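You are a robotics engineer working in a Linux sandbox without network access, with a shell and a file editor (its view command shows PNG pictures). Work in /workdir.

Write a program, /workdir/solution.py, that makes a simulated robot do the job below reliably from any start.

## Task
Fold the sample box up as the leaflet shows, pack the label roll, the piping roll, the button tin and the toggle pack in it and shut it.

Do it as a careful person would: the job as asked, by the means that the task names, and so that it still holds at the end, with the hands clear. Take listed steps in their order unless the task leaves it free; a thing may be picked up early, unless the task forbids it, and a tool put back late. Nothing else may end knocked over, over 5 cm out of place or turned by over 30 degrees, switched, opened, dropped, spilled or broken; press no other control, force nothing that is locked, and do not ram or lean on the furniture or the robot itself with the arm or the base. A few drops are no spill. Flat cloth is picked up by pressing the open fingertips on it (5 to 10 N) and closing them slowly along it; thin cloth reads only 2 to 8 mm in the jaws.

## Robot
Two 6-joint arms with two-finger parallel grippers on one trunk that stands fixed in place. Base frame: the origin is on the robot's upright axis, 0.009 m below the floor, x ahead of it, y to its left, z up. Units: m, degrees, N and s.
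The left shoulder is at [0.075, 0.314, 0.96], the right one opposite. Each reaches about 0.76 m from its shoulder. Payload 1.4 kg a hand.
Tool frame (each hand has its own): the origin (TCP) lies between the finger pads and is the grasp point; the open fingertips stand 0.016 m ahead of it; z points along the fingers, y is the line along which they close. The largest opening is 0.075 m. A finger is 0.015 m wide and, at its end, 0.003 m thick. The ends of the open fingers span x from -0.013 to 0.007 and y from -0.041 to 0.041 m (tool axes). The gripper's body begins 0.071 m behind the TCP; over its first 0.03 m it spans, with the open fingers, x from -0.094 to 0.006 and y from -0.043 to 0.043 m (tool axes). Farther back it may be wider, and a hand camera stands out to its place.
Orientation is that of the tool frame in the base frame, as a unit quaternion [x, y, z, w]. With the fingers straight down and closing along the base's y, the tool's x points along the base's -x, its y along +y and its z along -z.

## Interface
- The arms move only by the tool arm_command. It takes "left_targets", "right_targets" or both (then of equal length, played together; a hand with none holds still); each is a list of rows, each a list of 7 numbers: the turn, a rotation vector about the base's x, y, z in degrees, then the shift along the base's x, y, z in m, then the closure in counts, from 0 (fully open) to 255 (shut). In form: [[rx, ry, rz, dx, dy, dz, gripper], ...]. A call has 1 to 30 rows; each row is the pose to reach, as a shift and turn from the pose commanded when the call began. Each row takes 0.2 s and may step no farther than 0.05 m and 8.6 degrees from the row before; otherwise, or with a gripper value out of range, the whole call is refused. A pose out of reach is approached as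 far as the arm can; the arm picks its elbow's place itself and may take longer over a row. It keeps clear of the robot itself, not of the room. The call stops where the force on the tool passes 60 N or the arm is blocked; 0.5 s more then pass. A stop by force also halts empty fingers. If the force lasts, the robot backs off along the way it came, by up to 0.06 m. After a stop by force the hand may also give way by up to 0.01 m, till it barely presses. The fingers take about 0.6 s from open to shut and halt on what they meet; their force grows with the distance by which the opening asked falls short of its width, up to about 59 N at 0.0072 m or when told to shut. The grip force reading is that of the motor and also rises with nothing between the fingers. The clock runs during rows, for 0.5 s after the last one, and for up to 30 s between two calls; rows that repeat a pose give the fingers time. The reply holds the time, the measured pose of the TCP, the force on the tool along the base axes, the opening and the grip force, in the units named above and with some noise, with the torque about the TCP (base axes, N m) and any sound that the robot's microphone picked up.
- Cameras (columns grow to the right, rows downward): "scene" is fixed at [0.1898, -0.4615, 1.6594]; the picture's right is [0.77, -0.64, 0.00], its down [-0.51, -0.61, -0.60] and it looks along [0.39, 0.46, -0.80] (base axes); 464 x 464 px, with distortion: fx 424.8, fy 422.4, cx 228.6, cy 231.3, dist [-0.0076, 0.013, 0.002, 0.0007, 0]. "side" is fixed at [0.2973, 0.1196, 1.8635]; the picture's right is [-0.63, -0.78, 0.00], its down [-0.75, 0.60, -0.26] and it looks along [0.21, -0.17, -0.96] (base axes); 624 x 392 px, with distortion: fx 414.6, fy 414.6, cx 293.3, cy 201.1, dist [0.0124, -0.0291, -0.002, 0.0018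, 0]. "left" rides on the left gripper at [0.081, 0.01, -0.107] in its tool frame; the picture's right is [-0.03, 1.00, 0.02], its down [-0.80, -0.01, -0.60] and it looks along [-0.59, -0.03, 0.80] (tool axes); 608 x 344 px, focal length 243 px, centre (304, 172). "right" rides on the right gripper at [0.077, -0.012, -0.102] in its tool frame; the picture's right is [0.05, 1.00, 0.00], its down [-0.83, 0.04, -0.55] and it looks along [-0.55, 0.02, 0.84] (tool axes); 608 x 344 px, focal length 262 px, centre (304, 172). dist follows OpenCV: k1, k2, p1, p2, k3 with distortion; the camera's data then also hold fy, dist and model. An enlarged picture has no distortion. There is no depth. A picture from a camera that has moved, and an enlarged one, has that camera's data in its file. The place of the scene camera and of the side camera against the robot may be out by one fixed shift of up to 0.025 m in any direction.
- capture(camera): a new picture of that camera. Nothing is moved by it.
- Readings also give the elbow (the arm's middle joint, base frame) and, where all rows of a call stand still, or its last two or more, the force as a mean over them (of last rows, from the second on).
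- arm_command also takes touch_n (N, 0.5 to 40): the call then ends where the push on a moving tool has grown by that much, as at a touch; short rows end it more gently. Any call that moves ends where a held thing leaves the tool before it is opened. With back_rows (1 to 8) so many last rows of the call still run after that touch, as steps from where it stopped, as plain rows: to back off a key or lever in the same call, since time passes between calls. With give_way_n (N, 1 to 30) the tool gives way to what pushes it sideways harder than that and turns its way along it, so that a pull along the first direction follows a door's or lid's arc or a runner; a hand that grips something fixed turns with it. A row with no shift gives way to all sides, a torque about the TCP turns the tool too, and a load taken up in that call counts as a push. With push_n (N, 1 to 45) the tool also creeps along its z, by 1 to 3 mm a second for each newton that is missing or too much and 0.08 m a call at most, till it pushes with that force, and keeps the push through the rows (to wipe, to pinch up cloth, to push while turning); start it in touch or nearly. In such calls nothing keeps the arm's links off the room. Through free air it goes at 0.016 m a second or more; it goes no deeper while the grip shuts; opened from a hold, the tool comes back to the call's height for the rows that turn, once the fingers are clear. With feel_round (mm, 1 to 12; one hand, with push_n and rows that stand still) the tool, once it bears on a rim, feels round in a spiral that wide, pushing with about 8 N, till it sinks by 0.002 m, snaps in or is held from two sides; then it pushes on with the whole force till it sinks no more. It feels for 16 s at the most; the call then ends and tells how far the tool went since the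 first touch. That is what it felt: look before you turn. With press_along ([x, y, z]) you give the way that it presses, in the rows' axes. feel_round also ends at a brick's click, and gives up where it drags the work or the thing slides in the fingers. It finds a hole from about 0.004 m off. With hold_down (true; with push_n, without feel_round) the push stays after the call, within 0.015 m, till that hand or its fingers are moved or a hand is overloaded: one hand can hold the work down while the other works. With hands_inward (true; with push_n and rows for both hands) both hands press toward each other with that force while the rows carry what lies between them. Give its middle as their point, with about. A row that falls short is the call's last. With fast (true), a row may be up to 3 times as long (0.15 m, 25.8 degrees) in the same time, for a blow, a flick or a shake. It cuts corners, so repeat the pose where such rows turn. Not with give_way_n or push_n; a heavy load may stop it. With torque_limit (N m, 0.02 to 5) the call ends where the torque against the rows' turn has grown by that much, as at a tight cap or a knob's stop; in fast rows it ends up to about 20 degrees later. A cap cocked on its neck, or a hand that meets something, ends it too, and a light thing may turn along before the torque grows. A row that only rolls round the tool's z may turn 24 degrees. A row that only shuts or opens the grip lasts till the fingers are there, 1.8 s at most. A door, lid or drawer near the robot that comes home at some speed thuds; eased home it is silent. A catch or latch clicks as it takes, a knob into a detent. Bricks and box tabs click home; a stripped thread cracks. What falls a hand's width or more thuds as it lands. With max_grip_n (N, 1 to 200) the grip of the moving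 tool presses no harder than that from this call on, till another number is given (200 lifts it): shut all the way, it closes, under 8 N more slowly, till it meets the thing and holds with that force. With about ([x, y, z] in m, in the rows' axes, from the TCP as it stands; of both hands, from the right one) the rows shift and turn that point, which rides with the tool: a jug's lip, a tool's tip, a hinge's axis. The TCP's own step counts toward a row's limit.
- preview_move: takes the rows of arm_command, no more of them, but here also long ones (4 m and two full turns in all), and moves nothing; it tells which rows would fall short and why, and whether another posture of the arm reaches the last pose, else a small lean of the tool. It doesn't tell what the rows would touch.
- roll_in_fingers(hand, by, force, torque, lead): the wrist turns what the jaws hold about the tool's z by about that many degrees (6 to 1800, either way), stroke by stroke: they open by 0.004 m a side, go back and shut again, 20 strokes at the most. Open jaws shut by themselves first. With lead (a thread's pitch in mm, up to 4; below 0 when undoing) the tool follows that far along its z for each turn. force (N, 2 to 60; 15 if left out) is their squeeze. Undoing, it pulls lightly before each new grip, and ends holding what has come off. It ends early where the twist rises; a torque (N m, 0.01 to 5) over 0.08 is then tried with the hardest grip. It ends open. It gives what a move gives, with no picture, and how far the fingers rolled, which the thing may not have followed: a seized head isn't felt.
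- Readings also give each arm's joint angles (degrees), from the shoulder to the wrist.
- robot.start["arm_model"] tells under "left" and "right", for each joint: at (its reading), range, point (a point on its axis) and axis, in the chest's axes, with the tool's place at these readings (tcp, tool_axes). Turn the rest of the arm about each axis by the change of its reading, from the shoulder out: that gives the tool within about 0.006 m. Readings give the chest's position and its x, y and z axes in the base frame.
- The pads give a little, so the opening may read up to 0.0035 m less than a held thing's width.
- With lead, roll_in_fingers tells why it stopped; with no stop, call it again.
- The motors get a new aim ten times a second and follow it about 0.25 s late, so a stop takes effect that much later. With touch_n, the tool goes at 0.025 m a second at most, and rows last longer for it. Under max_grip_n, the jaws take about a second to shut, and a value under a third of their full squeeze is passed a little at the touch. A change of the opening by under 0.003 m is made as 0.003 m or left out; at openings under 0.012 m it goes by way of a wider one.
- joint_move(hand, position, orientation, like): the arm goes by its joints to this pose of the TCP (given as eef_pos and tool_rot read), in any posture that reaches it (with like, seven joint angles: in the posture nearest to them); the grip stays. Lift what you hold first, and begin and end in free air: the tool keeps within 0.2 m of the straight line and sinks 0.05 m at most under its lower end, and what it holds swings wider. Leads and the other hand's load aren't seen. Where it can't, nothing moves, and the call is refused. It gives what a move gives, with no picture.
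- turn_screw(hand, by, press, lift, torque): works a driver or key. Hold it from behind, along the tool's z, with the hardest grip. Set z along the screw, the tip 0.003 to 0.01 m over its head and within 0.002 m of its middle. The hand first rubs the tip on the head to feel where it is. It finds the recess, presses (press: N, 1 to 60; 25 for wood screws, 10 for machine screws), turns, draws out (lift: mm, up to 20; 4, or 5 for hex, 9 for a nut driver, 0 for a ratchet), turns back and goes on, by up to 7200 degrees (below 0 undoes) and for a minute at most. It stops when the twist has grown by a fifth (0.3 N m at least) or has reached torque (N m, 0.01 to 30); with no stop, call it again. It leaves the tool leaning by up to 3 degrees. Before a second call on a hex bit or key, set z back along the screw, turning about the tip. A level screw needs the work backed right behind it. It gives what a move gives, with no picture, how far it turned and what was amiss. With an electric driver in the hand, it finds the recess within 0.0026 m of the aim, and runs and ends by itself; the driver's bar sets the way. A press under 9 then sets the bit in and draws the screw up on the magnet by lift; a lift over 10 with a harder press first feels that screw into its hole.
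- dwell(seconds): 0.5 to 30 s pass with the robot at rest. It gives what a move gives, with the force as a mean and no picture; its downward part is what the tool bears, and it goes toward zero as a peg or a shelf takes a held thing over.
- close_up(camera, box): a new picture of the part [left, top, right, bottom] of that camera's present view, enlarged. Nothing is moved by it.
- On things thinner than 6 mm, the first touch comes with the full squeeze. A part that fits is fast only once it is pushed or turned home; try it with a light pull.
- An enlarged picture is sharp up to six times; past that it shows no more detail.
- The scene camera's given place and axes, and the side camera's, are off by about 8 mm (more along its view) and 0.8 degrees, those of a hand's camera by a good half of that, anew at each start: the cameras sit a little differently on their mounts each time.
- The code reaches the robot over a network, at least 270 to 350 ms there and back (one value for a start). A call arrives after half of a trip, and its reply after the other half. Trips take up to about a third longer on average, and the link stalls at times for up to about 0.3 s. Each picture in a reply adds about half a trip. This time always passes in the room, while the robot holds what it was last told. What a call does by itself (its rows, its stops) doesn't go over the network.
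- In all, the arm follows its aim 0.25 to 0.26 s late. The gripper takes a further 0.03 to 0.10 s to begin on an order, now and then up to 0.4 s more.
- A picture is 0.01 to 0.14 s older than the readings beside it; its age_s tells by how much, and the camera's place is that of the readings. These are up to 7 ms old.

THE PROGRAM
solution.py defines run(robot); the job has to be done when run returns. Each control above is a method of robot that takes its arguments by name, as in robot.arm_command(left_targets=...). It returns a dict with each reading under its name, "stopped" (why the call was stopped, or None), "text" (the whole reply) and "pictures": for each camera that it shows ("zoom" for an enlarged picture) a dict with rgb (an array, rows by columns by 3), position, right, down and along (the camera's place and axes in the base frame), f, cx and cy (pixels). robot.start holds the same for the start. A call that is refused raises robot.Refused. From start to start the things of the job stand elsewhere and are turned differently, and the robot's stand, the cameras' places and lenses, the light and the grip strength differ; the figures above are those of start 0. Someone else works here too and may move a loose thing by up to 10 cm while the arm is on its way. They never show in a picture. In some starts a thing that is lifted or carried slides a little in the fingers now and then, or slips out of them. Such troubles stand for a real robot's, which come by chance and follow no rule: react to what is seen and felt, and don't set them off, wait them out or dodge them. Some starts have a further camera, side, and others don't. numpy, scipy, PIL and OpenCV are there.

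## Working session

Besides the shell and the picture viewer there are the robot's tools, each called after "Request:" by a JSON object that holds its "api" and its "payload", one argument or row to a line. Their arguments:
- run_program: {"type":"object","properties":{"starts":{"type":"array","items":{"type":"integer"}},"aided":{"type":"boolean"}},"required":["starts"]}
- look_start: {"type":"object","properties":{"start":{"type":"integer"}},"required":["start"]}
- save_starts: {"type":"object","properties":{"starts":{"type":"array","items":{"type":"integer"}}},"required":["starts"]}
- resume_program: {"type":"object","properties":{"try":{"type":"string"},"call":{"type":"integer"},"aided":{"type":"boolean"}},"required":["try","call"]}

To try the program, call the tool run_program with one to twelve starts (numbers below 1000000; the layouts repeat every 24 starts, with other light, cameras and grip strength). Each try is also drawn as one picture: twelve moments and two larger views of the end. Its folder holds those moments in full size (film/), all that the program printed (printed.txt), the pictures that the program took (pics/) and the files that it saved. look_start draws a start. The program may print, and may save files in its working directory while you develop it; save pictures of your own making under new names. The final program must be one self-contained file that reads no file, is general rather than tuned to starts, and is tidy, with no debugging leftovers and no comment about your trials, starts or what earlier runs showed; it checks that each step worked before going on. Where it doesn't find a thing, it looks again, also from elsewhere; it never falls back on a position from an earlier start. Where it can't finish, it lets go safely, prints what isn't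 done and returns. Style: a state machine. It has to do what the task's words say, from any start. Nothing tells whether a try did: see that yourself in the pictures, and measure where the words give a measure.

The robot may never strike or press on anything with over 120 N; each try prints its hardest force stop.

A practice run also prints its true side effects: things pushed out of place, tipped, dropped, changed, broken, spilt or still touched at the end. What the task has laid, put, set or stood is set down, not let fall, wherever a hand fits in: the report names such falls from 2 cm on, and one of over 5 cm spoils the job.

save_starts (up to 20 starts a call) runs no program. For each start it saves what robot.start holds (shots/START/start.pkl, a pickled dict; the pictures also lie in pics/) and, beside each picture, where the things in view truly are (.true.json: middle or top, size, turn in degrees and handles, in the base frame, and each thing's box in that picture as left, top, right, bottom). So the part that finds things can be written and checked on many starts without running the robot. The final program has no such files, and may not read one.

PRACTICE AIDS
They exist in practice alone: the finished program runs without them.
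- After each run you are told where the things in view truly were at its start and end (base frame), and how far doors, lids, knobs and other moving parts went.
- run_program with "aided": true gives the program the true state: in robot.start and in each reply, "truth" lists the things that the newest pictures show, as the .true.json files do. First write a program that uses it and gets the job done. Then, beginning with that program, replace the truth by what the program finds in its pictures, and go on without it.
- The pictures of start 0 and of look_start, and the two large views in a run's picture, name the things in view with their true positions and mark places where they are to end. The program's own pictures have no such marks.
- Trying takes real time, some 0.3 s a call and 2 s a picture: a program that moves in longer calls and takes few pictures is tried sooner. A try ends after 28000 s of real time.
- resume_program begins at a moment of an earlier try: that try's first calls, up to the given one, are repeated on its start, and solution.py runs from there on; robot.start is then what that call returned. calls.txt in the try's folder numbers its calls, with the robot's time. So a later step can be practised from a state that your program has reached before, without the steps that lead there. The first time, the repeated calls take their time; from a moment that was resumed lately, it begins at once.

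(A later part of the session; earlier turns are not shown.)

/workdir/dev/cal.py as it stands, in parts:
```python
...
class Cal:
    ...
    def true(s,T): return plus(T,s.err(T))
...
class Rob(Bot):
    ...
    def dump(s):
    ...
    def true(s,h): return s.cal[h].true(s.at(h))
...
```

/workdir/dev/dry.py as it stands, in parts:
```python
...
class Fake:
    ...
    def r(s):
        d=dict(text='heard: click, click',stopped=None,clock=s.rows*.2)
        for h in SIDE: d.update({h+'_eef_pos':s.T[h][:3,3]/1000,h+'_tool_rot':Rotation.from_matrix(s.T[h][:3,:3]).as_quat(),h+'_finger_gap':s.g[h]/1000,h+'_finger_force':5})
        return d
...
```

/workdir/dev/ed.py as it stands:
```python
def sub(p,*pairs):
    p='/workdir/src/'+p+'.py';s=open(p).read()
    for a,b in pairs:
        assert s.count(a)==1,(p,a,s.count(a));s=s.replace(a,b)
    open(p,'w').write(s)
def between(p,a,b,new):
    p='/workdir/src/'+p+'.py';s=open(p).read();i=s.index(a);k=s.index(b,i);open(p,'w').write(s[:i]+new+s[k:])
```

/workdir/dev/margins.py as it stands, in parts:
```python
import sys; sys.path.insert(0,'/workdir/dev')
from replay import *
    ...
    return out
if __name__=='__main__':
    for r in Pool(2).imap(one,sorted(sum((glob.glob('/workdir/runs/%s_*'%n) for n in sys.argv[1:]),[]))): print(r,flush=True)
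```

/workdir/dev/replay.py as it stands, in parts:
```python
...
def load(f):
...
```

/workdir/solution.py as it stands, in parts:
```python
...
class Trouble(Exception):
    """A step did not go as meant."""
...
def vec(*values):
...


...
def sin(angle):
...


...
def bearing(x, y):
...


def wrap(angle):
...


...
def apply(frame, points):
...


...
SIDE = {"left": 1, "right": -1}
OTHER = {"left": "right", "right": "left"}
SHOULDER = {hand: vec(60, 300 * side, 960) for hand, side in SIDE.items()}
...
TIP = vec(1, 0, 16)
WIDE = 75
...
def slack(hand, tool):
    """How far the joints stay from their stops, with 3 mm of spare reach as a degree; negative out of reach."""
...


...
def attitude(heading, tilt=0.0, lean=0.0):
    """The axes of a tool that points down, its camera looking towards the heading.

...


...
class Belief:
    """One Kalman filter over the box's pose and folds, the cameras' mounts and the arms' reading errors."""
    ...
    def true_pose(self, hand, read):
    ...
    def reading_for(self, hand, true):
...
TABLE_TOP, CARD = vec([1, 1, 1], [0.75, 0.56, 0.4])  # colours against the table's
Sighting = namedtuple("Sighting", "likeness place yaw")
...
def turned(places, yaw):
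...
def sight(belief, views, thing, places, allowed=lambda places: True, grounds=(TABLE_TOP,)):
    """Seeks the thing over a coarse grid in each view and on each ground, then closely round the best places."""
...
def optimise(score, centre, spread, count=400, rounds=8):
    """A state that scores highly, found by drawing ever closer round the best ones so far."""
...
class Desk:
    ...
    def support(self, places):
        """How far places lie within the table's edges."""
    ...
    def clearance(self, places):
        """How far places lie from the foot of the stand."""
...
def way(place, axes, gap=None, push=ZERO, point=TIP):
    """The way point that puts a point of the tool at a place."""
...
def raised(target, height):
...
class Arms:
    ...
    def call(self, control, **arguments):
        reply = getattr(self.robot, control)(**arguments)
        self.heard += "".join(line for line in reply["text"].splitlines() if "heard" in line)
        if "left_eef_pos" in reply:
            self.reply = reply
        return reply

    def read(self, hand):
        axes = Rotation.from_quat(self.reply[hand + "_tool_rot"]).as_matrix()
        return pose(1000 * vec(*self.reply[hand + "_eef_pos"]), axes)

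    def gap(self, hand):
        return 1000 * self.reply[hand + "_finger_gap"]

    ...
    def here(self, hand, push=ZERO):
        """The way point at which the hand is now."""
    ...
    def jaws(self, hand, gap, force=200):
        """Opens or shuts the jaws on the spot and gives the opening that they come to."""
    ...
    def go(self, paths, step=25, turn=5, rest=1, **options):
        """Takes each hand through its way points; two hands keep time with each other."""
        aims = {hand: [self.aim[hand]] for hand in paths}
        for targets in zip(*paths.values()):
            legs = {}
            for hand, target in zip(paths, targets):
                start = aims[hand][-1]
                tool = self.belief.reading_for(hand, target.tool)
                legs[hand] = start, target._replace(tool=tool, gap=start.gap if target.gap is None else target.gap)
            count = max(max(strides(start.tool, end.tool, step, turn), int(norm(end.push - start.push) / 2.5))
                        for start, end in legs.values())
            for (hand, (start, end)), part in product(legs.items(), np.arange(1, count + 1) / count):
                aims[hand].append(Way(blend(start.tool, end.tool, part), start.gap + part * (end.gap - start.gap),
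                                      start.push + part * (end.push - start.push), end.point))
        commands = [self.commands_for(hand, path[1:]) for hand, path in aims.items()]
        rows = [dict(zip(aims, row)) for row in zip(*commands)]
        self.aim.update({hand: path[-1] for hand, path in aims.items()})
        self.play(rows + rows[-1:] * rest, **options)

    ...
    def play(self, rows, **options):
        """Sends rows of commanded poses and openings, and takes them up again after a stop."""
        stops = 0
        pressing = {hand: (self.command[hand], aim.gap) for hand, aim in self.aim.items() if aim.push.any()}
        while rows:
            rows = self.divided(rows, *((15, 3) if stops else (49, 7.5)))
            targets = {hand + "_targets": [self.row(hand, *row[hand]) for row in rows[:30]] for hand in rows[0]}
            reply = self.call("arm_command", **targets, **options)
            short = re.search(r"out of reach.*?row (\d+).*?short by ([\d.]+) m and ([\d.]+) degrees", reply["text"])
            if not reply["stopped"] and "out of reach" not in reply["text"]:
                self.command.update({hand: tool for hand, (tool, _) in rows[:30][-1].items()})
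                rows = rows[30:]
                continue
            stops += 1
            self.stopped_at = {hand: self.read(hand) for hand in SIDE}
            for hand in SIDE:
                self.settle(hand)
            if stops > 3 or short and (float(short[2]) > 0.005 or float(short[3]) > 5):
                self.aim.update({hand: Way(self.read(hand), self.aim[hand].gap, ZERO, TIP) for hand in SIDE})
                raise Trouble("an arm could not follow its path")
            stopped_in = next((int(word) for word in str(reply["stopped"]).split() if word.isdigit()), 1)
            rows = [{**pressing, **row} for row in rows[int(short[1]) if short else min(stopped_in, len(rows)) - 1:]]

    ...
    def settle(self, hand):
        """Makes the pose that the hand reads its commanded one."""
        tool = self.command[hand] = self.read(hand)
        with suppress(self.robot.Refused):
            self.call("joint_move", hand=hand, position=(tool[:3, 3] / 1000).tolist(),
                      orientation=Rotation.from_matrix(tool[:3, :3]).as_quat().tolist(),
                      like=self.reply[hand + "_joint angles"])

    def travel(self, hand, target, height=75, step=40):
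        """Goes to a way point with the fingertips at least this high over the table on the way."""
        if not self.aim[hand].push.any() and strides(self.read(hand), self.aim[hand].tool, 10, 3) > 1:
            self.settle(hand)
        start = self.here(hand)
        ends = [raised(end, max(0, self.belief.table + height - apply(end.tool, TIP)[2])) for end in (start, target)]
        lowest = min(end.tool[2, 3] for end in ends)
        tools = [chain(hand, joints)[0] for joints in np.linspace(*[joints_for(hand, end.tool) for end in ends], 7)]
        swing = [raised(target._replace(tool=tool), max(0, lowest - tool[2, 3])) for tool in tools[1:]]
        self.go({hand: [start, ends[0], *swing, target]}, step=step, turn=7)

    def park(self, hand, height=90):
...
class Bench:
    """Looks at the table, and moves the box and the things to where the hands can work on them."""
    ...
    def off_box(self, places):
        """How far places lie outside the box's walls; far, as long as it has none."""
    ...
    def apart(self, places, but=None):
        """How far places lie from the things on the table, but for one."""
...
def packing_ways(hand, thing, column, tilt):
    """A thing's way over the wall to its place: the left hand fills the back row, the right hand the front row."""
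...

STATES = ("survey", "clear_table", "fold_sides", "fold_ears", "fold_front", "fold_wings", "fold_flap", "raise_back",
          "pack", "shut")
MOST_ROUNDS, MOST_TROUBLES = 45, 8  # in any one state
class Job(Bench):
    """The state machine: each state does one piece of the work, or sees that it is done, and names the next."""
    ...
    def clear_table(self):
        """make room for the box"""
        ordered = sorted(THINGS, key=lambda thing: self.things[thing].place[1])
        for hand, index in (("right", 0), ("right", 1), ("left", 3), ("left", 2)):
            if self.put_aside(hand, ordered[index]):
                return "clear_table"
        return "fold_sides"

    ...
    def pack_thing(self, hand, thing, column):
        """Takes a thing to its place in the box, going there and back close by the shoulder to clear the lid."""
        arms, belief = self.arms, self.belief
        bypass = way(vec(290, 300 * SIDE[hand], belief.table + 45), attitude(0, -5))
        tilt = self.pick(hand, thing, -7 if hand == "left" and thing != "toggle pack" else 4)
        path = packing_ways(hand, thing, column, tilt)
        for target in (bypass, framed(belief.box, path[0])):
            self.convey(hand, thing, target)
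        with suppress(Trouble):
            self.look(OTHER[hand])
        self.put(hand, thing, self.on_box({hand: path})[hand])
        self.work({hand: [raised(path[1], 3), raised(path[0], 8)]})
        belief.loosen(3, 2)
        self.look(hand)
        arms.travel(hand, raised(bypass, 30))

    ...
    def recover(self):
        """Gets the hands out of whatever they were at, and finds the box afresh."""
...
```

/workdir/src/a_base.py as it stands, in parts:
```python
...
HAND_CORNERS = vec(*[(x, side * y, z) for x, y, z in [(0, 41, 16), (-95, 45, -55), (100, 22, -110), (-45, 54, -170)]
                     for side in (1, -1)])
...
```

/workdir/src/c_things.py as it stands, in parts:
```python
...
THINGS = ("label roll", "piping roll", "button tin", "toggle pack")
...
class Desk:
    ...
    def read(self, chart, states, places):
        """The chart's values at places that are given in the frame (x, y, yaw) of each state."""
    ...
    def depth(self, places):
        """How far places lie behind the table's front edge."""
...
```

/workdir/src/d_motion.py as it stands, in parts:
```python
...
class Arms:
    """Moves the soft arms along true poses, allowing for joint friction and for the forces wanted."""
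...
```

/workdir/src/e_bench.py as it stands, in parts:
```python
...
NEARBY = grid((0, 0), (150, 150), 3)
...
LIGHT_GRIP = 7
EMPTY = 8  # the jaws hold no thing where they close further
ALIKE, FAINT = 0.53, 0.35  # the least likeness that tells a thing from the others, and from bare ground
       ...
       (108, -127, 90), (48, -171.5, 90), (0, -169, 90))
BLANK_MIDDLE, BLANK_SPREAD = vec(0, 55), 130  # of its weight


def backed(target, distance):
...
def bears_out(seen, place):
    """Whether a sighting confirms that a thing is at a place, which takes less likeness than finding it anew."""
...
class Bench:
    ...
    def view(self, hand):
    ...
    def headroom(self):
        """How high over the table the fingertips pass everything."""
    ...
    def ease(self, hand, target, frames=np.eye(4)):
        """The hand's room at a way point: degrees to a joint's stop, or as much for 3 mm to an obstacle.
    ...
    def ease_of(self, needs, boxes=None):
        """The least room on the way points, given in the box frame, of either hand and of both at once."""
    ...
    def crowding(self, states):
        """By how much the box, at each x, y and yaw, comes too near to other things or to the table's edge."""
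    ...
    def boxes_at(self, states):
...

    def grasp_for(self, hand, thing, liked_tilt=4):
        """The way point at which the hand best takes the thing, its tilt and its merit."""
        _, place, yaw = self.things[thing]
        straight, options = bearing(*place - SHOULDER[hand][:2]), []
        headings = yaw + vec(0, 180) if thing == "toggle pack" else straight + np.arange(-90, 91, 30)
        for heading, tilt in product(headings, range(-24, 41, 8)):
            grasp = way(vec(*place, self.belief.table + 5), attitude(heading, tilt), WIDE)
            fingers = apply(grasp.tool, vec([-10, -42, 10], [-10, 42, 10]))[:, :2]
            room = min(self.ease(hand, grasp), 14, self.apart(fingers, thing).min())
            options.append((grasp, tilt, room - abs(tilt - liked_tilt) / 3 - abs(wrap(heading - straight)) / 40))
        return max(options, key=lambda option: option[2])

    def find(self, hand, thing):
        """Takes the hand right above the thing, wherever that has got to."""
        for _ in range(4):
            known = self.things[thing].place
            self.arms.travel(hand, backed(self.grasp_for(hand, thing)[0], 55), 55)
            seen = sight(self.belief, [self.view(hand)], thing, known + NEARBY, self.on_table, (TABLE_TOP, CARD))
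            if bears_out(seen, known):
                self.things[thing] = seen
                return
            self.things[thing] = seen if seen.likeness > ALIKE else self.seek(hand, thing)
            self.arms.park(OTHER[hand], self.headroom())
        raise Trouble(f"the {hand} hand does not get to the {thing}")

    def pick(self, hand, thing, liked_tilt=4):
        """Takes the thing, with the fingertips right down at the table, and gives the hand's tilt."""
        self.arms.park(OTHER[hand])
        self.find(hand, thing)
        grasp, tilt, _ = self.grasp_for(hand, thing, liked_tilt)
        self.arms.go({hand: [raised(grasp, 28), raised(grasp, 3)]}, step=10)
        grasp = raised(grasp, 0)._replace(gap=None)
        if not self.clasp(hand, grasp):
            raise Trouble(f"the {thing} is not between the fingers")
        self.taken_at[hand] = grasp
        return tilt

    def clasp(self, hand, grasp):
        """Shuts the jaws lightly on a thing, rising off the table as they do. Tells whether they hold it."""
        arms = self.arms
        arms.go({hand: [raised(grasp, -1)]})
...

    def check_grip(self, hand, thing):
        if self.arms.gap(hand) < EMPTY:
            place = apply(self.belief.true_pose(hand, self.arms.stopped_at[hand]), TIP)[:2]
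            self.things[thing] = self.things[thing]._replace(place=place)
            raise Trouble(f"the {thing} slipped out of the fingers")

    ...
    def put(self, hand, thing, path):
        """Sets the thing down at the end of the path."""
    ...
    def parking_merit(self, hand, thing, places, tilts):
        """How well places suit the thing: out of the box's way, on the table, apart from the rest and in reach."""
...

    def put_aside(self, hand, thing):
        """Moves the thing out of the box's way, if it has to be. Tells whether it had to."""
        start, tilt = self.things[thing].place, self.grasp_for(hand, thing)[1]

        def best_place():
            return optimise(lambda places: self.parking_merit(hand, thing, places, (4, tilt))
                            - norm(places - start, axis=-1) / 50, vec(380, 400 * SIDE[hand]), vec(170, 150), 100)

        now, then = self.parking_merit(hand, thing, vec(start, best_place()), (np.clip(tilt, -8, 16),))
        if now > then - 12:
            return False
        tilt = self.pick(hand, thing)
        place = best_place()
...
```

```bash
cd /workdir && cp solution.py dev/final_132.py && cat > dev/fuzz.py <<'E'
# kinematic stand-in robot + fake vision, with injected faults: python3 dev/fuzz.py cache | pack N | any N
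import sys,pickle,glob,copy,traceback,os; sys.path.insert(0,'/workdir')
import solution as S
from solution import *
from multiprocessing import Pool
np.set_printoptions(precision=0,suppress=True,linewidth=200)
def stack():
    f=sys._getframe(1);out=[]
    while f: out.append(f.f_code.co_name);f=f.f_back
    return out
class W: true={};rng=None;fault=-1;move=0;slip=0;log=[];job=None;held={}
class Fake:
    Refused=KeyError
    def __init__(s):
        s.T={h:way(vec(270,370*SIDE[h],930),attitude(0)).tool for h in SIDE};s.g={h:75 for h in SIDE};s.start=s.r();s.held={}
    def r(s):
        d=dict(text='heard: click, click',stopped=None)
        for h in SIDE: d.update({h+'_eef_pos':s.T[h][:3,3]/1000,h+'_tool_rot':Rotation.from_matrix(s.T[h][:3,:3]).as_quat(),h+'_finger_gap':s.g[h]/1000,h+'_joint angles':0})
        return d
    def arm_command(s,**k):
        w=stack();j=W.job;a=j.arms
        for h in SIDE:
            if h+'_targets' not in k: continue
            was=apply(j.belief.true_pose(h,s.T[h]),TIP)[:2]
            s.T[h]=a.aim[h].tool;tip=apply(j.belief.true_pose(h,s.T[h]),TIP)[:2]
            if 'clasp' in w:
                for t,p in W.true.items():
                    if norm(p[0]-tip)<15: s.held[h]=t
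            if h in s.held:
                t=s.held[h];W.true[t]=tip,bearing(*s.T[h][:2,0])
                if 'convey' in w and W.rng.random()<W.slip:
                    W.true[t]=was+W.rng.random()*(tip-was)+W.rng.normal(size=2)*10,W.rng.uniform(0,360);del s.held[h];W.log.append('slip %s'%W.true[t][0])
                elif a.aim[h].gap>46: del s.held[h]
            s.g[h]=max(a.aim[h].gap,45 if h in s.held or 'crease' in w else 3)
        W.fault-=1
        if W.fault==0: W.log.append('fault@'+'<'.join([n for n in w if hasattr(Job,n) and n!='work'][:2]));raise Trouble('injected')
        return s.r()
    def dwell(s,**k): return s.r()
    joint_move=dwell
def fake_sight(b,views,thing,places,allowed=lambda p:True,grounds=None):
    p,yaw=W.true[thing];lo,hi=places[0,0],places[-1,-1]
    if (p>lo).all() and (p<hi).all() and np.all(allowed(p[None])):
        off=norm(p-W.job.things[thing].place)
        return Sighting(.45 if 'find' in stack()[:3] and off>25 and W.rng.random()<.6 else .8,p,yaw)
    return Sighting(.2,(lo+hi)/2,0)
S.sight=fake_sight
Bench.view=lambda s,h:None
def see(s,*a,**k): s.cov*=.01;return True
Belief.see_box=see
_find=Bench.find
def find(s,hand,thing):
    if W.rng.random()<W.move:
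        for _ in range(30):
            p=W.true[thing][0]+turned(vec(W.rng.uniform(30,100),0),W.rng.uniform(0,360))
            if min(s.desk.support(p),s.desk.clearance(p),s.off_box(p),s.apart(p,thing))>35 and norm(p-SHOULDER[hand][:2])<640:
                W.true[thing]=p,W.true[thing][1]+W.rng.uniform(-20,20);W.log.append('moved %s'%p);break
    return _find(s,hand,thing)
Bench.find=find
def play(j,state,until,keep=None):
    W.job=j;rounds,troubles,upset=Counter(),Counter(),False
    while state and not until(state) and rounds[state]<MOST_ROUNDS and troubles[state]<MOST_TROUBLES:
        rounds[state]+=1
        if keep is not None: keep.append(pickle.dumps((j,state,W.true)))
        try:
            if upset: j.recover()
            state,upset=getattr(j,state)(),False
        except Trouble as e:
            troubles[state]+=1;upset=True
            if str(e)!='injected' and 'slipped' not in str(e):
                m='!%s@%s'%(str(e)[4:28],'>'.join(t.name for t in traceback.extract_tb(e.__traceback__)[1:] if t.name not in('go','commands_for','work')))
                if m not in W.log: W.log.append(m)
    return state
def cache(f):
    b,d,th,_=pickle.load(open(f,'rb'));j=Job(Fake());j.belief=j.arms.belief=b;j.desk=d;j.things=th;j.calibrated=set(SIDE)
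    W.rng=np.random.default_rng(1);W.log=[];W.true={t:(s.place,s.yaw) for t,s in th.items()};keep=[]
    end=play(j,'clear_table',lambda s:False,keep);pickle.dump(keep,open(f.replace('sv_','fz_'),'wb'));return f,end,W.log
def trial(arg):
    mode,seed=arg;W.rng=rng=np.random.default_rng(seed);W.log=[];f=rng.choice(sorted(glob.glob('/tmp/fz_*.pkl')))
    keep=[pickle.loads(k) for k in pickle.load(open(f,'rb'))]
    if mode=='any': j,state,W.true=keep[rng.integers(len(keep))];W.fault=rng.integers(1,60 if state=='fold_front' else 25)
    else: j,state,W.true=[k for k in keep if k[1]==mode and not k[0].packed and len(k[0].things)==4][-2 if mode=='pack' else 0];W.move,W.slip=.4,.06
    for h in SIDE: j.belief.mean[j.belief.arm[h][:6]]+=.7*rng.normal(size=6)
    first=STATES.index(state);count=[0]
    def until(s):
        count[0]+=W.fault<=0
        return STATES.index(s)>first and W.fault<=0 or mode=='any' and count[0]>3 and not any(l[0]=='!' for l in W.log)
    try: end=play(j,state,until)
    except Exception: return seed,f[8:-4],'CRASH',traceback.format_exc()[-500:]
    return seed,f[8:-4],'ok' if end is None or until(end) else 'STUCK',W.log
if __name__=='__main__':
    if sys.argv[1]=='cache':
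        fs={int(f.split('start')[1][:-4])%24:f for f in sorted(glob.glob('/tmp/sv_*.pkl'))}
        for r in Pool(2).imap(cache,fs.values()):
            if r[1] or r[2]: print(*r,flush=True)
        print(len(fs),'layouts')
    else:
        tally=Counter();a=int(sys.argv[3]) if sys.argv[3:] else 0
        for r in Pool(2).imap(trial,[(sys.argv[1],s) for s in range(a,a+int(sys.argv[2]))]):
            tally[r[2]]+=1
            if r[2]!='ok': print(*r[:3],r[3] if r[2]=='CRASH' else r[3][-3:],flush=True)
            else: tally.update(l for l in r[3] if l[0]=='!')
        print(*tally.most_common(),sep='\n')
E
export OMP_NUM_THREADS=1 OPENBLAS_NUM_THREADS=1; time timeout 400 python3 dev/fuzz.py cache 2>&1 | tail; time timeout 170 python3 dev/fuzz.py pack 40 2>&1 | tail -30 | cut -c1-230
```

```text
24 layouts
8 130_start17 STUCK ['!right hand cannot reach @pack>pack_thing>pick>find>find>seek>park>travel', 'moved [ 420. -379.]', 'moved [ 464. -360.]']
32 131_start21 STUCK ['moved [311. 301.]', 'moved [341. 224.]', 'moved [328. 319.]']
('ok', 38)
('!left hand cannot reach i@pack>pack_thing>pick>find>find>seek>park>travel', 6)
('STUCK', 2)
('!button tin is not to be @pack>pack_thing>pick>find>find>seek', 1)
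('!piping roll is not to be@pack>pack_thing>pick>find>find>seek', 1)
('!right hand cannot reach @pack>pack_thing>pick>find>find>seek>park>travel', 1)
real	3m23.346s
user	6m21.734s
sys	0m11.404s

real	0m41.740s
user	1m20.841s
sys	0m0.522s
```

```bash
cd /workdir && python3 - <<'E'
import sys; sys.path[:0]=['dev']
from ed import *
sub('d_motion',('''    def travel(self, hand, target, height=75, step=40):
        """Goes to a way point with the fingertips at least this high over the table on the way."""
''','''    def lifted(self, hand, target, height):
        """The way point raised by this much, or as far as the arm reaches."""
        higher = (raised(target, by) for by in np.arange(height, 0, -10))
        return next((each for each in higher if slack(hand, self.belief.reading_for(hand, each.tool)) > 0),
                    raised(target, 0))

    def travel(self, hand, target, height=75, step=40):
        """Goes to a way point with the fingertips at least this high over the table on the way."""
'''),
("ends = [raised(end, max(0, self.belief.table + height - apply(end.tool, TIP)[2])) for end in (start, target)]",
 "level = self.belief.table + height\n        ends = [self.lifted(hand, end, level - apply(end.tool, TIP)[2]) for end in (start, target)]"),
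("[raised(target._replace(tool=tool), max(0, lowest - tool[2, 3])) for tool in tools[1:]]",
 "[self.lifted(hand, target._replace(tool=tool), lowest - tool[2, 3]) for tool in tools[1:]]"))
E
./build final; awk 'length>120' solution.py; export OMP_NUM_THREADS=1 OPENBLAS_NUM_THREADS=1; timeout 280 python3 dev/fuzz.py pack 240 2>&1 | tail -30 | cut -c1-260; timeout 280 python3 dev/fuzz.py clear_table 200 2>&1 | tail -30 | cut -c1-260
```

```text
60 118_start30 STUCK ['!button tin is not to be @pack>pack_thing>pick>find>find>seek', 'moved [412. 394.]', 'slip [338. 364.]']
196 118_start48 STUCK ['!piping roll is not to be@pack>pack_thing>pick>find>find>seek', 'moved [ 395. -181.]', 'slip [ 312. -110.]']
('ok', 238)
('!button tin is not to be @pack>pack_thing>pick>find>find>seek', 3)
('!piping roll is not to be@pack>pack_thing>pick>find>find>seek', 3)
('!label roll is not to be @pack>pack_thing>pick>find>find>seek', 2)
('STUCK', 2)
('!toggle pack is not to be@pack>pack_thing>pick>find>find>seek', 2)
30 117_start32 STUCK ['!right hand cannot reach @clear_table>put_aside>pick>find>find>travel', 'moved [ 451. -474.]', 'moved [ 473. -426.]']
134 131_start18 STUCK ['!right hand cannot reach @clear_table>put_aside>pick>find>find>travel', 'moved [ 631. -270.]', 'moved [ 590. -237.]']
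168 118_start51 STUCK ['moved [ 592. -322.]', '!right hand cannot reach @clear_table>put_aside>pick>find>find>travel', 'moved [ 527. -358.]']
('ok', 197)
('STUCK', 3)
```

```bash
cd /workdir; cat > /tmp/f1.py <<'E'
import sys; sys.path.insert(0,'/workdir/dev')
from fuzz import *
_seek=Bench.seek
def seek(s,h,t):
    try: return _seek(s,h,t)
    except Trouble:
        p=W.true[t][0]; m='lost %s sup %.0f clr %.0f box %.0f depth %.0f'%(p,s.desk.support(p),s.desk.clearance(p),s.off_box(p),s.desk.depth(p))
        if m not in W.log: W.log.append(m)
        raise
Bench.seek=seek
for a in (('pack',60),('pack',196),('clear_table',30),('clear_table',134),('clear_table',168)):
    r=trial(a); print(a,[l[:48] for l in r[3]][:9])
E
python3 /tmp/f1.py; export OMP_NUM_THREADS=1 OPENBLAS_NUM_THREADS=1; timeout 500 python3 dev/fuzz.py any 400 2>&1 | tail -30 | cut -c1-260
```

```text
('pack', 60) ['moved [436. 399.]', 'slip [344. 358.]', 'lost [344. 358.] sup 5 clr 709 box 250 depth 5', '!button tin is not to be @pack>pack_thing>pick>f', 'moved [412. 394.]', 'slip [338. 364.]', 'lost [338. 364.] sup -2 clr 717 box 258 depth -2']
('pack', 196) ['slip [320. 129.]', 'moved [326. 206.]', 'slip [287. 296.]', 'slip [298. 285.]', 'moved [293. 255.]', 'moved [546. 432.]', 'slip [ 322. -119.]', 'lost [ 322. -119.] sup -20 clr 452 box 64 depth ', '!piping roll is not to be@pack>pack_thing>pick>f']
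('clear_table', 30) ['moved [ 541. -513.]', '!right hand cannot reach @clear_table>put_aside>', 'moved [ 451. -474.]', 'moved [ 473. -426.]']
('clear_table', 134) ['moved [ 637. -347.]', '!right hand cannot reach @clear_table>put_aside>', 'moved [ 631. -270.]', 'moved [ 590. -237.]']
('clear_table', 168) ['moved [ 592. -322.]', '!right hand cannot reach @clear_table>put_aside>', 'moved [ 527. -358.]']
('ok', 400)
```

```bash
cd /workdir && cat > /tmp/f2.py <<'E'
import sys; sys.path.insert(0,'/workdir/dev')
from fuzz import *
for n,p in (('117_start32',(541,-513)),('131_start18',(637,-347)),('118_start51',(592,-322))):
    j,_,true=pickle.loads(pickle.load(open('/tmp/fz_%s.pkl'%n,'rb'))[0])
    t=min(j.things,key=lambda t:norm(j.things[t].place-p)); j.things[t]=j.things[t]._replace(place=vec(*p))
    g,tilt,m=j.grasp_for('right',t)
    print(n,t,'clr %.0f tilt %d merit %.0f slack %.0f / above %.0f'%(j.desk.clearance(vec(*p)),tilt,m,slack('right',g.tool),slack('right',backed(g,55).tool)),j.desk.clearance(apply(g.tool,HAND_CORNERS)[:,:2]))
_cf=Arms.commands_for;rec=[]
def cf(s,hand,aims):
    if hand in W.job.taken_at: rec.extend((hand[0],'pack' in stack(),W.job.desk.support(apply(s.belief.true_pose(hand,a.tool),TIP)[:2])) for a in aims)
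    return _cf(s,hand,aims)
Arms.commands_for=cf
tot=[]
for f in sorted(glob.glob('/tmp/fz_*.pkl')):
    keep=[pickle.loads(k) for k in pickle.load(open(f,'rb'))];W.rng=np.random.default_rng(0);rec.clear()
    j,state,W.true=[k for k in keep if k[1]=='pack' and not k[0].packed and len(k[0].things)==4][-2]
    play(j,state,lambda s:s!='pack')
    a={h:np.array([r[2] for r in rec if r[0]==h]) for h in 'lr'};tot+=[r[2] for r in rec]
    if min(v.min() for v in a.values())<15: print(f[8:-4],j.desk.table,j.belief.mean[[0,1,3]],*['%s min %.0f off %.0f%%'%(h,v.min(),100*(v<10).mean()) for h,v in a.items()])
print('off overall %.1f%%'%(100*(np.array(tot)<10).mean()))
E
python3 /tmp/f2.py
```

```text
117_start32 button tin clr 42 tilt 0 merit -8 slack 2 / above -7 [  4.  81.  33. 117. -13.  29.   7. 109.]
131_start18 toggle pack clr 52 tilt -16 merit -61 slack -52 / above -56 [ 93.  11. 110.  49.  72.  28. 113.  32.]
118_start51 button tin clr 53 tilt 8 merit -4 slack -1 / above -30 [ 12.  94.  20. 109.  15.  58.   2. 109.]
117_start32 [ 265. -113.  -96.] [398.   3. -50.] l min -17 off 18% r min 44 off 0%
118_start30 [ 265.  -59. -100.] [397.   4. -51.] l min -38 off 30% r min 66 off 0%
118_start48 [297.  65. -76.] [394.   5. -51.] l min 38 off 0% r min -95 off 57%
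118_start52 [224. -25. -79.] [397.   1. -50.] l min 125 off 0% r min 12 off 0%
130_start14 [242. -53. -96.] [397.   3. -50.] l min 14 off 0% r min 72 off 0%
130_start15 [ 226.  -44. -100.] [396.   4. -50.] l min 1 off 10% r min 109 off 0%
130_start16 [235.  50. -75.] [398.   1. -50.] l min 103 off 0% r min -35 off 19%
131_start18 [307. -59. -95.] [397.   4. -51.] l min -51 off 56% r min 6 off 7%
131_start19 [275.  47. -80.] [395.   4. 310.] l min 57 off 0% r min -43 off 20%
131_start20 [259. -28. -96.] [397.   3. -50.] l min -5 off 12% r min 60 off 0%
131_start23 [216.  50. -80.] [396.   5. -51.] l min 117 off 0% r min 11 off 0%
off overall 4.9%
```

```bash
cd /workdir; python3 - <<'E'
s=open('/workdir/dev/fuzz.py').read()
s=s.replace("""    else: j,state,W.true=[k""","""    elif mode in('new','whole'):
        j,state,_=keep[0];b=j.belief;c=b.mean[:2].copy();d,a=rng.uniform(-1,1,2)*[30,50],rng.uniform(-8,8)
        mv=lambda p:c+d+turned(p-c,a)
        if rng.random()<.4: b.mean[:2]+=turned(vec(0,118),b.mean[3]);b.mean[3]+=180
        b.mean[:2]=mv(b.mean[:2]);b.mean[3]+=a+rng.uniform(-4,4)
        j.desk.table,j.desk.stand=(vec(*mv(v[:2]),v[2]+a) for v in(j.desk.table,j.desk.stand))
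        j.things={t:Sighting(.8,mv(p),rng.uniform(0,360)) for t,p in zip(THINGS,rng.permutation([s.place for s in j.things.values()]))}
        W.true={t:(s.place,s.yaw) for t,s in j.things.items()}
        if max(min(norm(s.place-h[:2]) for h in SHOULDER.values()) for s in j.things.values())>650: return seed,f,'ok',['!skipped']
        until=lambda s:mode=='new' and s=='fold_ears'
        try: end=play(j,state,until)
        except Exception: return seed,f[8:-4],'CRASH',traceback.format_exc()[-500:]
        far=['%s r%.0f'%(t[:3],r) for t,s in j.things.items() for r in [min(norm(s.place-h[:2]) for h in SHOULDER.values())] if r>480]
        return seed,f[8:-4],'ok' if end is None or until(end) else 'STUCK',W.log+['%s %s %s'%(end,b.mean[[0,1,3]],far)]
    else: j,state,W.true=[k""")
open('/workdir/dev/fuzz.py','w').write(s)
E
export OMP_NUM_THREADS=1 OPENBLAS_NUM_THREADS=1; time timeout 560 python3 dev/fuzz.py new 200 2>&1 | tail -30 | cut -c1-200
```

```text
29 131_start22 STUCK ['!left hand cannot reach i@clear_table>put_aside>pick>find>find>travel', "clear_table [533.  53. 414.] ['tog r584']"]
36 118_start51 STUCK ['!right hand cannot reach @clear_table>put_aside>pick>find>find>travel', "clear_table [ 405.   34. -226.] ['pip r532']"]
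53 131_start18 STUCK ['!left hand cannot reach i@clear_table>put_aside>pick>find>find>travel', "clear_table [ 588. -147.   90.] ['but r560', 'tog r607']"]
63 118_start52 STUCK ['fold_sides [600.  75.  71.] []']
67 131_start18 STUCK ['!left hand cannot reach i@clear_table>put_aside>pick>find>find>travel', "clear_table [ 435. -127. -102.] ['pip r575', 'tog r638']"]
69 116_start55 STUCK ['fold_sides [ 274.   71. -188.] []']
128 130_start17 STUCK ['!box cannot be moved@fold_sides>crease_any>bring>carry', 'fold_sides [307.  89. 185.] []']
182 131_start18 STUCK ['!left hand cannot reach i@clear_table>put_aside>pick>find>find>travel', "clear_table [ 446. -131. -103.] ['tog r587']"]
('ok', 192)
('!skipped', 8)
('STUCK', 8)
('!right hand cannot reach @fold_sides>crease_any>bring>shove>visit>travel', 1)
real	6m32.194s
user	12m41.192s
sys	0m12.550s
```

```bash
cd /workdir && python3 - <<'E'
import sys; sys.path[:0]=['dev']
from ed import *
s=open('src/e_bench.py').read()
a=s.index('    def grasp_for(self'); b=s.index('    def check_grip')
s=s[:a]+'''    def grasp_for(self, hand, thing, liked_tilt=4):
        """How the hand best takes the thing. It takes the oblong pack endwise only where it has to."""
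        _, place, yaw = self.things[thing]
        straight, oblong, options = bearing(*place - SHOULDER[hand][:2]), thing == "toggle pack", []
        headings = yaw + np.arange(0, 360, 90) if oblong else straight + np.arange(-90, 91, 30)
        for heading, tilt in product(headings, range(-24, 41, 8)):
            target = way(vec(*place, self.belief.table + 5), attitude(heading, tilt), WIDE)
            fingers = apply(target.tool, vec([-10, -42, 10], [-10, 42, 10]))[:, :2]
            room = min(self.ease(hand, target), 14, self.apart(fingers, thing).min())
            if room > -20 and self.arms.reaches(hand, target) and self.arms.reaches(hand, backed(target, 55)):
                endwise = oblong and abs(sin(heading - yaw)) > 0.5
                merit = room - abs(tilt - liked_tilt) / 3 - abs(wrap(heading - straight)) / 40 - 20 * endwise
                options.append((merit, Grasp(target, tilt, endwise)))
        if not options:
            raise Trouble(f"the {hand} hand does not get to the {thing}")
        return max(options, key=lambda option: option[0])[1]

    def find(self, hand, thing):
        """Takes the hand right above the thing, wherever that has got to."""
        for _ in range(4):
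            known = self.things[thing].place
            self.arms.travel(hand, backed(self.grasp_for(hand, thing).target, 55), 55)
            seen = sight(self.belief, [self.view(hand)], thing, known + NEARBY, self.on_table, (TABLE_TOP, CARD))
            if bears_out(seen, known):
                self.things[thing] = seen
                return
            self.things[thing] = seen if seen.likeness > ALIKE else self.seek(hand, thing)
            self.arms.park(OTHER[hand], self.headroom())
        raise Trouble(f"the {thing} is not where it was seen")

    def pick(self, hand, thing, liked_tilt=4):
        """Shuts the jaws lightly on the thing, the fingertips rising off the table as they do, and gives the grasp."""
        arms = self.arms
        arms.park(OTHER[hand])
        self.find(hand, thing)
        grasp = self.grasp_for(hand, thing, liked_tilt)
        arms.go({hand: [raised(grasp.target, 28), raised(grasp.target, 3)]}, step=10)
        arms.go({hand: [raised(grasp.target, -1)]})
        arms.jaws(hand, 0, LIGHT_GRIP)
        for _ in range(3):
            arms.go({hand: [raised(arms.here(hand), 2)]})
            if EMPTY < arms.jaws(hand, 0, LIGHT_GRIP) < (66 if grasp.endwise else 57):
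                self.taken_at[hand] = grasp.target._replace(gap=None)
                return grasp
        raise Trouble(f"the {thing} is not between the fingers")

'''+s[b:]
a=s.index('    def put_aside(self')
s=s[:a]+'''    def parking_place(self, hand, thing, grasp):
        """Where the thing is best put with this grasp; one held endwise goes where any grasp will reach it."""
        start, tilts = self.things[thing].place, (-8 if grasp.endwise else 4, grasp.tilt)
        return optimise(lambda places: self.parking_merit(hand, thing, places, tilts)
                        - norm(places - start, axis=-1) / 50, vec(380, 400 * SIDE[hand]), vec(170, 150), 100)

    def misplaced(self, hand, thing):
        """Whether the thing lies in the box's way or hard to reach."""
        grasp = self.grasp_for(hand, thing)
        places = vec(self.things[thing].place, self.parking_place(hand, thing, grasp))
        now, then = self.parking_merit(hand, thing, places, (np.clip(grasp.tilt, -8, 16),))
        return now <= then - 12

    def put_aside(self, hand, thing, grasp):
        """Sets the thing down out of the box's way, and looks where it has come to lie."""
        place = self.parking_place(hand, thing, grasp)
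        target = way(vec(*place, self.belief.table + 5), attitude(bearing(*place - SHOULDER[hand][:2]), grasp.tilt))
        self.put(hand, thing, [raised(target, 30), target])
        seen = sight(self.belief, [self.view(hand)], thing, place + NEARBY)
        self.things[thing] = seen if seen.likeness > FAINT else self.seek(hand, thing)


'''
s=s.replace("BLANK_MIDDLE, BLANK_SPREAD = vec(0, 55), 130  # of its weight\n","BLANK_MIDDLE, BLANK_SPREAD = vec(0, 55), 130  # of its weight\nGrasp = namedtuple(\"Grasp\", \"target tilt endwise\")\n")
open('src/e_bench.py','w').write(s)
sub('d_motion',('''    def lifted(self, hand, target, height):''','''    def reaches(self, hand, target):
        return slack(hand, self.belief.reading_for(hand, target.tool)) > -1

    def lifted(self, hand, target, height):'''),
('''        return next((each for each in higher if slack(hand, self.belief.reading_for(hand, each.tool)) > 0),
                    raised(target, 0))
''','''        return next((each for each in higher if self.reaches(hand, each)), raised(target, 0))
'''))
sub('f_job',('''        for hand, index in (("right", 0), ("right", 1), ("left", 3), ("left", 2)):
            if self.put_aside(hand, ordered[index]):
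                return "clear_table"
''','''        for hand, thing in [*product(["right"], ordered[:2]), *product(["left"], ordered[:1:-1])]:
            if self.misplaced(hand, thing):
                self.put_aside(hand, thing, self.pick(hand, thing))
                return "clear_table"
'''),
('''        bypass = way(vec(290, 300 * SIDE[hand], belief.table + 45), attitude(0, -5))
        tilt = self.pick(hand, thing, -7 if hand == "left" and thing != "toggle pack" else 4)
        path = packing_ways(hand, thing, column, tilt)
''','''        grasp = self.pick(hand, thing, -7 if hand == "left" and thing != "toggle pack" else 4)
        if grasp.endwise:
            self.put_aside(hand, thing, grasp)
            return
        near = vec(290, 300 * SIDE[hand], belief.table + 45)
        bypass = way(near + max(0, 40 - self.desk.depth(near[:2])) * X, attitude(0, -5))
        path = packing_ways(hand, thing, column, grasp.tilt)
'''),
("going there and back close by the shoulder to clear the lid.","going there and back by the table's front to clear the lid."))
E
./build final; awk 'length>120' solution.py; python3 /tmp/f2.py 2>&1 | tail -14; cat > /tmp/f3.py <<'E'
import sys; sys.path.insert(0,'/workdir/dev')
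from fuzz import *
for n in ('shove','carry','crease'):
    def wrap_(n=n,f=getattr(Job,n)):
        def g(s,*a):
            p=s.belief.mean[[0,1,3]].copy()
            try: return f(s,*a)
            finally: W.log.append('%s%s'%(n,p if n!='crease' else (a[0],)+a[1]))
        setattr(Job,n,g)
    wrap_()
for s in map(int,sys.argv[1:]):
    r=trial(('new',s)); print(*r[:3],*r[3][:7],'...',*r[3][-3:],W.job.desk.table,W.job.desk.stand)
E
python3 /tmp/f3.py 63 69 128 | cut -c1-700;  python3 /tmp/f3.py 29 36 53 67 182 | cut -c1-100
```

```text
117_start32 button tin clr 42 tilt 16 merit 0 slack 7 / above 7 [  2.  82. -15.  74.  42.  86. -10.  96.]
131_start18 toggle pack clr 52 tilt 40 merit 1 slack 27 / above 37 [ 53.  50.  26.  23. 210. 208. 138. 135.]
118_start51 button tin clr 53 tilt 40 merit 0 slack 44 / above 55 [ 46.  58.  19.  32. 205. 211. 129. 144.]
Traceback (most recent call last):
  File "/tmp/f2.py", line 19, in <module>
    if min(v.min() for v in a.values())<15: print(f[8:-4],j.desk.table,j.belief.mean[[0,1,3]],*['%s min %.0f off %.0f%%'%(h,v.min(),100*(v<10).mean()) for h,v in a.items()])
       ~~~^^^^^^^^^^^^^^^^^^^^^^^^^^^^^
  File "/tmp/f2.py", line 19, in <genexpr>
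    if min(v.min() for v in a.values())<15: print(f[8:-4],j.desk.table,j.belief.mean[[0,1,3]],*['%s min %.0f off %.0f%%'%(h,v.min(),100*(v<10).mean()) for h,v in a.items()])
           ~~~~~^^
ValueError: zero-size array to reduction operation minimum which has no identity
63 118_start52 STUCK !toggle pack is not betwe@clear_table>pick clear_table [582. -14.  72.] [] ... !toggle pack is not betwe@clear_table>pick clear_table [582. -14.  72.] [] [254. -56. -79.] [ 749. -351.  -70.]
69 116_start55 STUCK !label roll is not betwee@clear_table>pick clear_table [ 445.  169. -249.] ['but r536'] ... !label roll is not betwee@clear_table>pick clear_table [ 445.  169. -249.] ['but r536'] [178. 103. -79.] [ 632. -152.  -88.]
128 130_start17 STUCK !label roll is not betwee@clear_table>pick clear_table [529. 173.  95.] [] ... !label roll is not betwee@clear_table>pick clear_table [529. 173.  95.] [] [184.  83. -82.] [ 632. -227.  -69.]
29 131_start22 STUCK !button tin is not betwee@clear_table>pick clear_table [533.  53. 414.] ['tog r
36 118_start51 STUCK !piping roll is not betwe@clear_table>pick clear_table [ 405.   34. -226.] ['pi
53 131_start18 STUCK !label roll is not betwee@clear_table>pick clear_table [ 588. -147.   90.] ['la
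67 131_start18 STUCK !toggle pack is not betwe@clear_table>pick clear_table [ 435. -127. -102.] ['pi
182 131_start18 STUCK !label roll is not betwee@clear_table>pick clear_table [ 446. -131. -103.] ['l
```

```bash
cd /workdir; sed -i "s/if 'clasp' in w:/if 'pick' in w and 'jaws' in w:/" dev/fuzz.py; export OMP_NUM_THREADS=1 OPENBLAS_NUM_THREADS=1; (python3 /tmp/f2.py 2>&1 | tail -n +4 > /tmp/o1 ; python3 /tmp/f3.py 29 36 53 67 182 | cut -c1-60 >> /tmp/o1) & python3 /tmp/f3.py 63 69 128 | cut -c1-600; wait; cat /tmp/o1
```

```text
63 118_start52 STUCK shove[582. -14.  72.] shove[612.  82.  72.] shove[602.  53.  68.] shove[609.  72.  71.] shove[601.  53.  68.] shove[608.  72.  71.] shove[601.  53.  68.] ... shove[600.  75.  71.] shove[593.  56.  68.] fold_sides [600.  75.  71.] [] [254. -56. -79.] [ 749. -351.  -70.]
69 116_start55 STUCK shove[ 445.  169. -249.] shove[ 361.  139. -235.] shove[ 306.  111. -213.] shove[ 310.  135. -205.] shove[ 310.  147. -200.] shove[ 302.  137. -196.] shove[ 301.  149. -192.] ... shove[ 274.   70. -188.] shove[ 274.   52. -191.] fold_sides [ 274.   71. -188.] [] [178. 103. -79.] [ 632. -152.  -88.]
128 130_start17 STUCK shove[529. 173.  95.] shove[513. 149. 117.] shove[433. 110. 132.] shove[372.  58. 145.] shove[405.  35. 145.] crease('right', 'right side', -1, 8) crease('right', 'right side', -1, 8) ... carry[307.  89. 185.] carry[307.  89. 185.] fold_sides [307.  89. 185.] [] [184.  83. -82.] [ 632. -227.  -69.]
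118_start48 [297.  65. -76.] [394.   5. -51.] l min 38 off 0% r min -16 off 29%
131_start18 [307. -59. -95.] [397.   4. -51.] l min -2 off 20% r min 23 off 0%
off overall 1.0%
29 131_start22 ok shove[533.  53. 414.] shove[508.  47. 433.
36 118_start51 ok shove[ 405.   34. -226.] crease('right', '
53 131_start18 ok shove[ 588. -147.   90.] shove[574. -47. 1
67 131_start18 ok shove[ 435. -127. -102.] shove[ 391.  -85.
182 131_start18 ok shove[ 446. -131. -103.] shove[ 404.  -88
```

```bash
cd /workdir && cat > /tmp/f4.py <<'E'
import sys; sys.path.insert(0,'/workdir/dev')
from fuzz import *
import fuzz
_b=Bench.bring;n=[0]
def bring(s,needs,usual):
    f=sys._getframe(1);n[0]+=1
    if n[0]>int(sys.argv[2]): raise SystemExit
    c=lambda st:np.minimum(s.ease_of(needs,s.boxes_at(st)),14)-s.crowding(st)/2
    goal=optimise(lambda st:c(st)-norm((st-usual)/[60,60,20],axis=-1),usual,vec(110,150,40),150);now=s.belief.mean[[0,1,3]]
    print(f.f_locals.get('best'),'now',now,'e%.0f c%.0f'%(s.ease_of(needs),s.crowding(now)),'goal',goal,'e%.0f c%.0f'%(s.ease_of(needs,s.boxes_at(goal)),s.crowding(goal)))
    if n[0]==1: print([t.place for t in s.things.values()])
    return _b(s,needs,usual)
Bench.bring=bring
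trial(('new',int(sys.argv[1])))
E
export OMP_NUM_THREADS=1 OPENBLAS_NUM_THREADS=1; python3 /tmp/f4.py 69 5 > /tmp/o1 & python3 /tmp/f4.py 128 7; wait; cat /tmp/o1
```

```text
('right', 'left side', 1, 16) now [529. 173.  95.] e-197 c12 goal [365. -12. 132.] e14 c5
[array([ 478., -300.]), array([ 306., -300.]), array([524., 354.]), array([336., 366.])]
('right', 'left side', 1, 16) now [513. 149. 117.] e-140 c13 goal [322.  18. 153.] e14 c0
('right', 'right side', -1, 8) now [433. 110. 132.] e-92 c0 goal [398.  19. 143.] e8 c0
('right', 'right side', -1, 8) now [372.  58. 145.] e-0 c0 goal [398.  18. 143.] e8 c0
('right', 'right side', -1, 8) now [405.  35. 145.] e3 c0 goal [398.  18. 143.] e8 c0
('left', 'left side', -1, 8) now [396.  20. 142.] e-76 c0 goal [394. 161. -99.] e14 c0
('left', 'left side', -1, 8) now [307.  89. 185.] e1 c0 goal [394. 161. -99.] e14 c0
('right', 'left side', 1, 16) now [ 445.  169. -249.] e-127 c0 goal [ 401.    2. -246.] e14 c0
[array([ 309., -300.]), array([299., 391.]), array([ 510., -300.]), array([452., 435.])]
('right', 'left side', 1, 8) now [ 361.  139. -235.] e-73 c23 goal [ 389.    2. -237.] e14 c0
('right', 'right side', -1, 8) now [ 306.  111. -213.] e-22 c29 goal [ 401.  -64. -247.] e13 c0
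('right', 'right side', -1, 16) now [ 310.  135. -205.] e-20 c6 goal [ 394.   40. -198.] e9 c0
('right', 'right side', -1, 16) now [ 310.  147. -200.] e-18 c2 goal [ 393.   41. -198.] e9 c0
```

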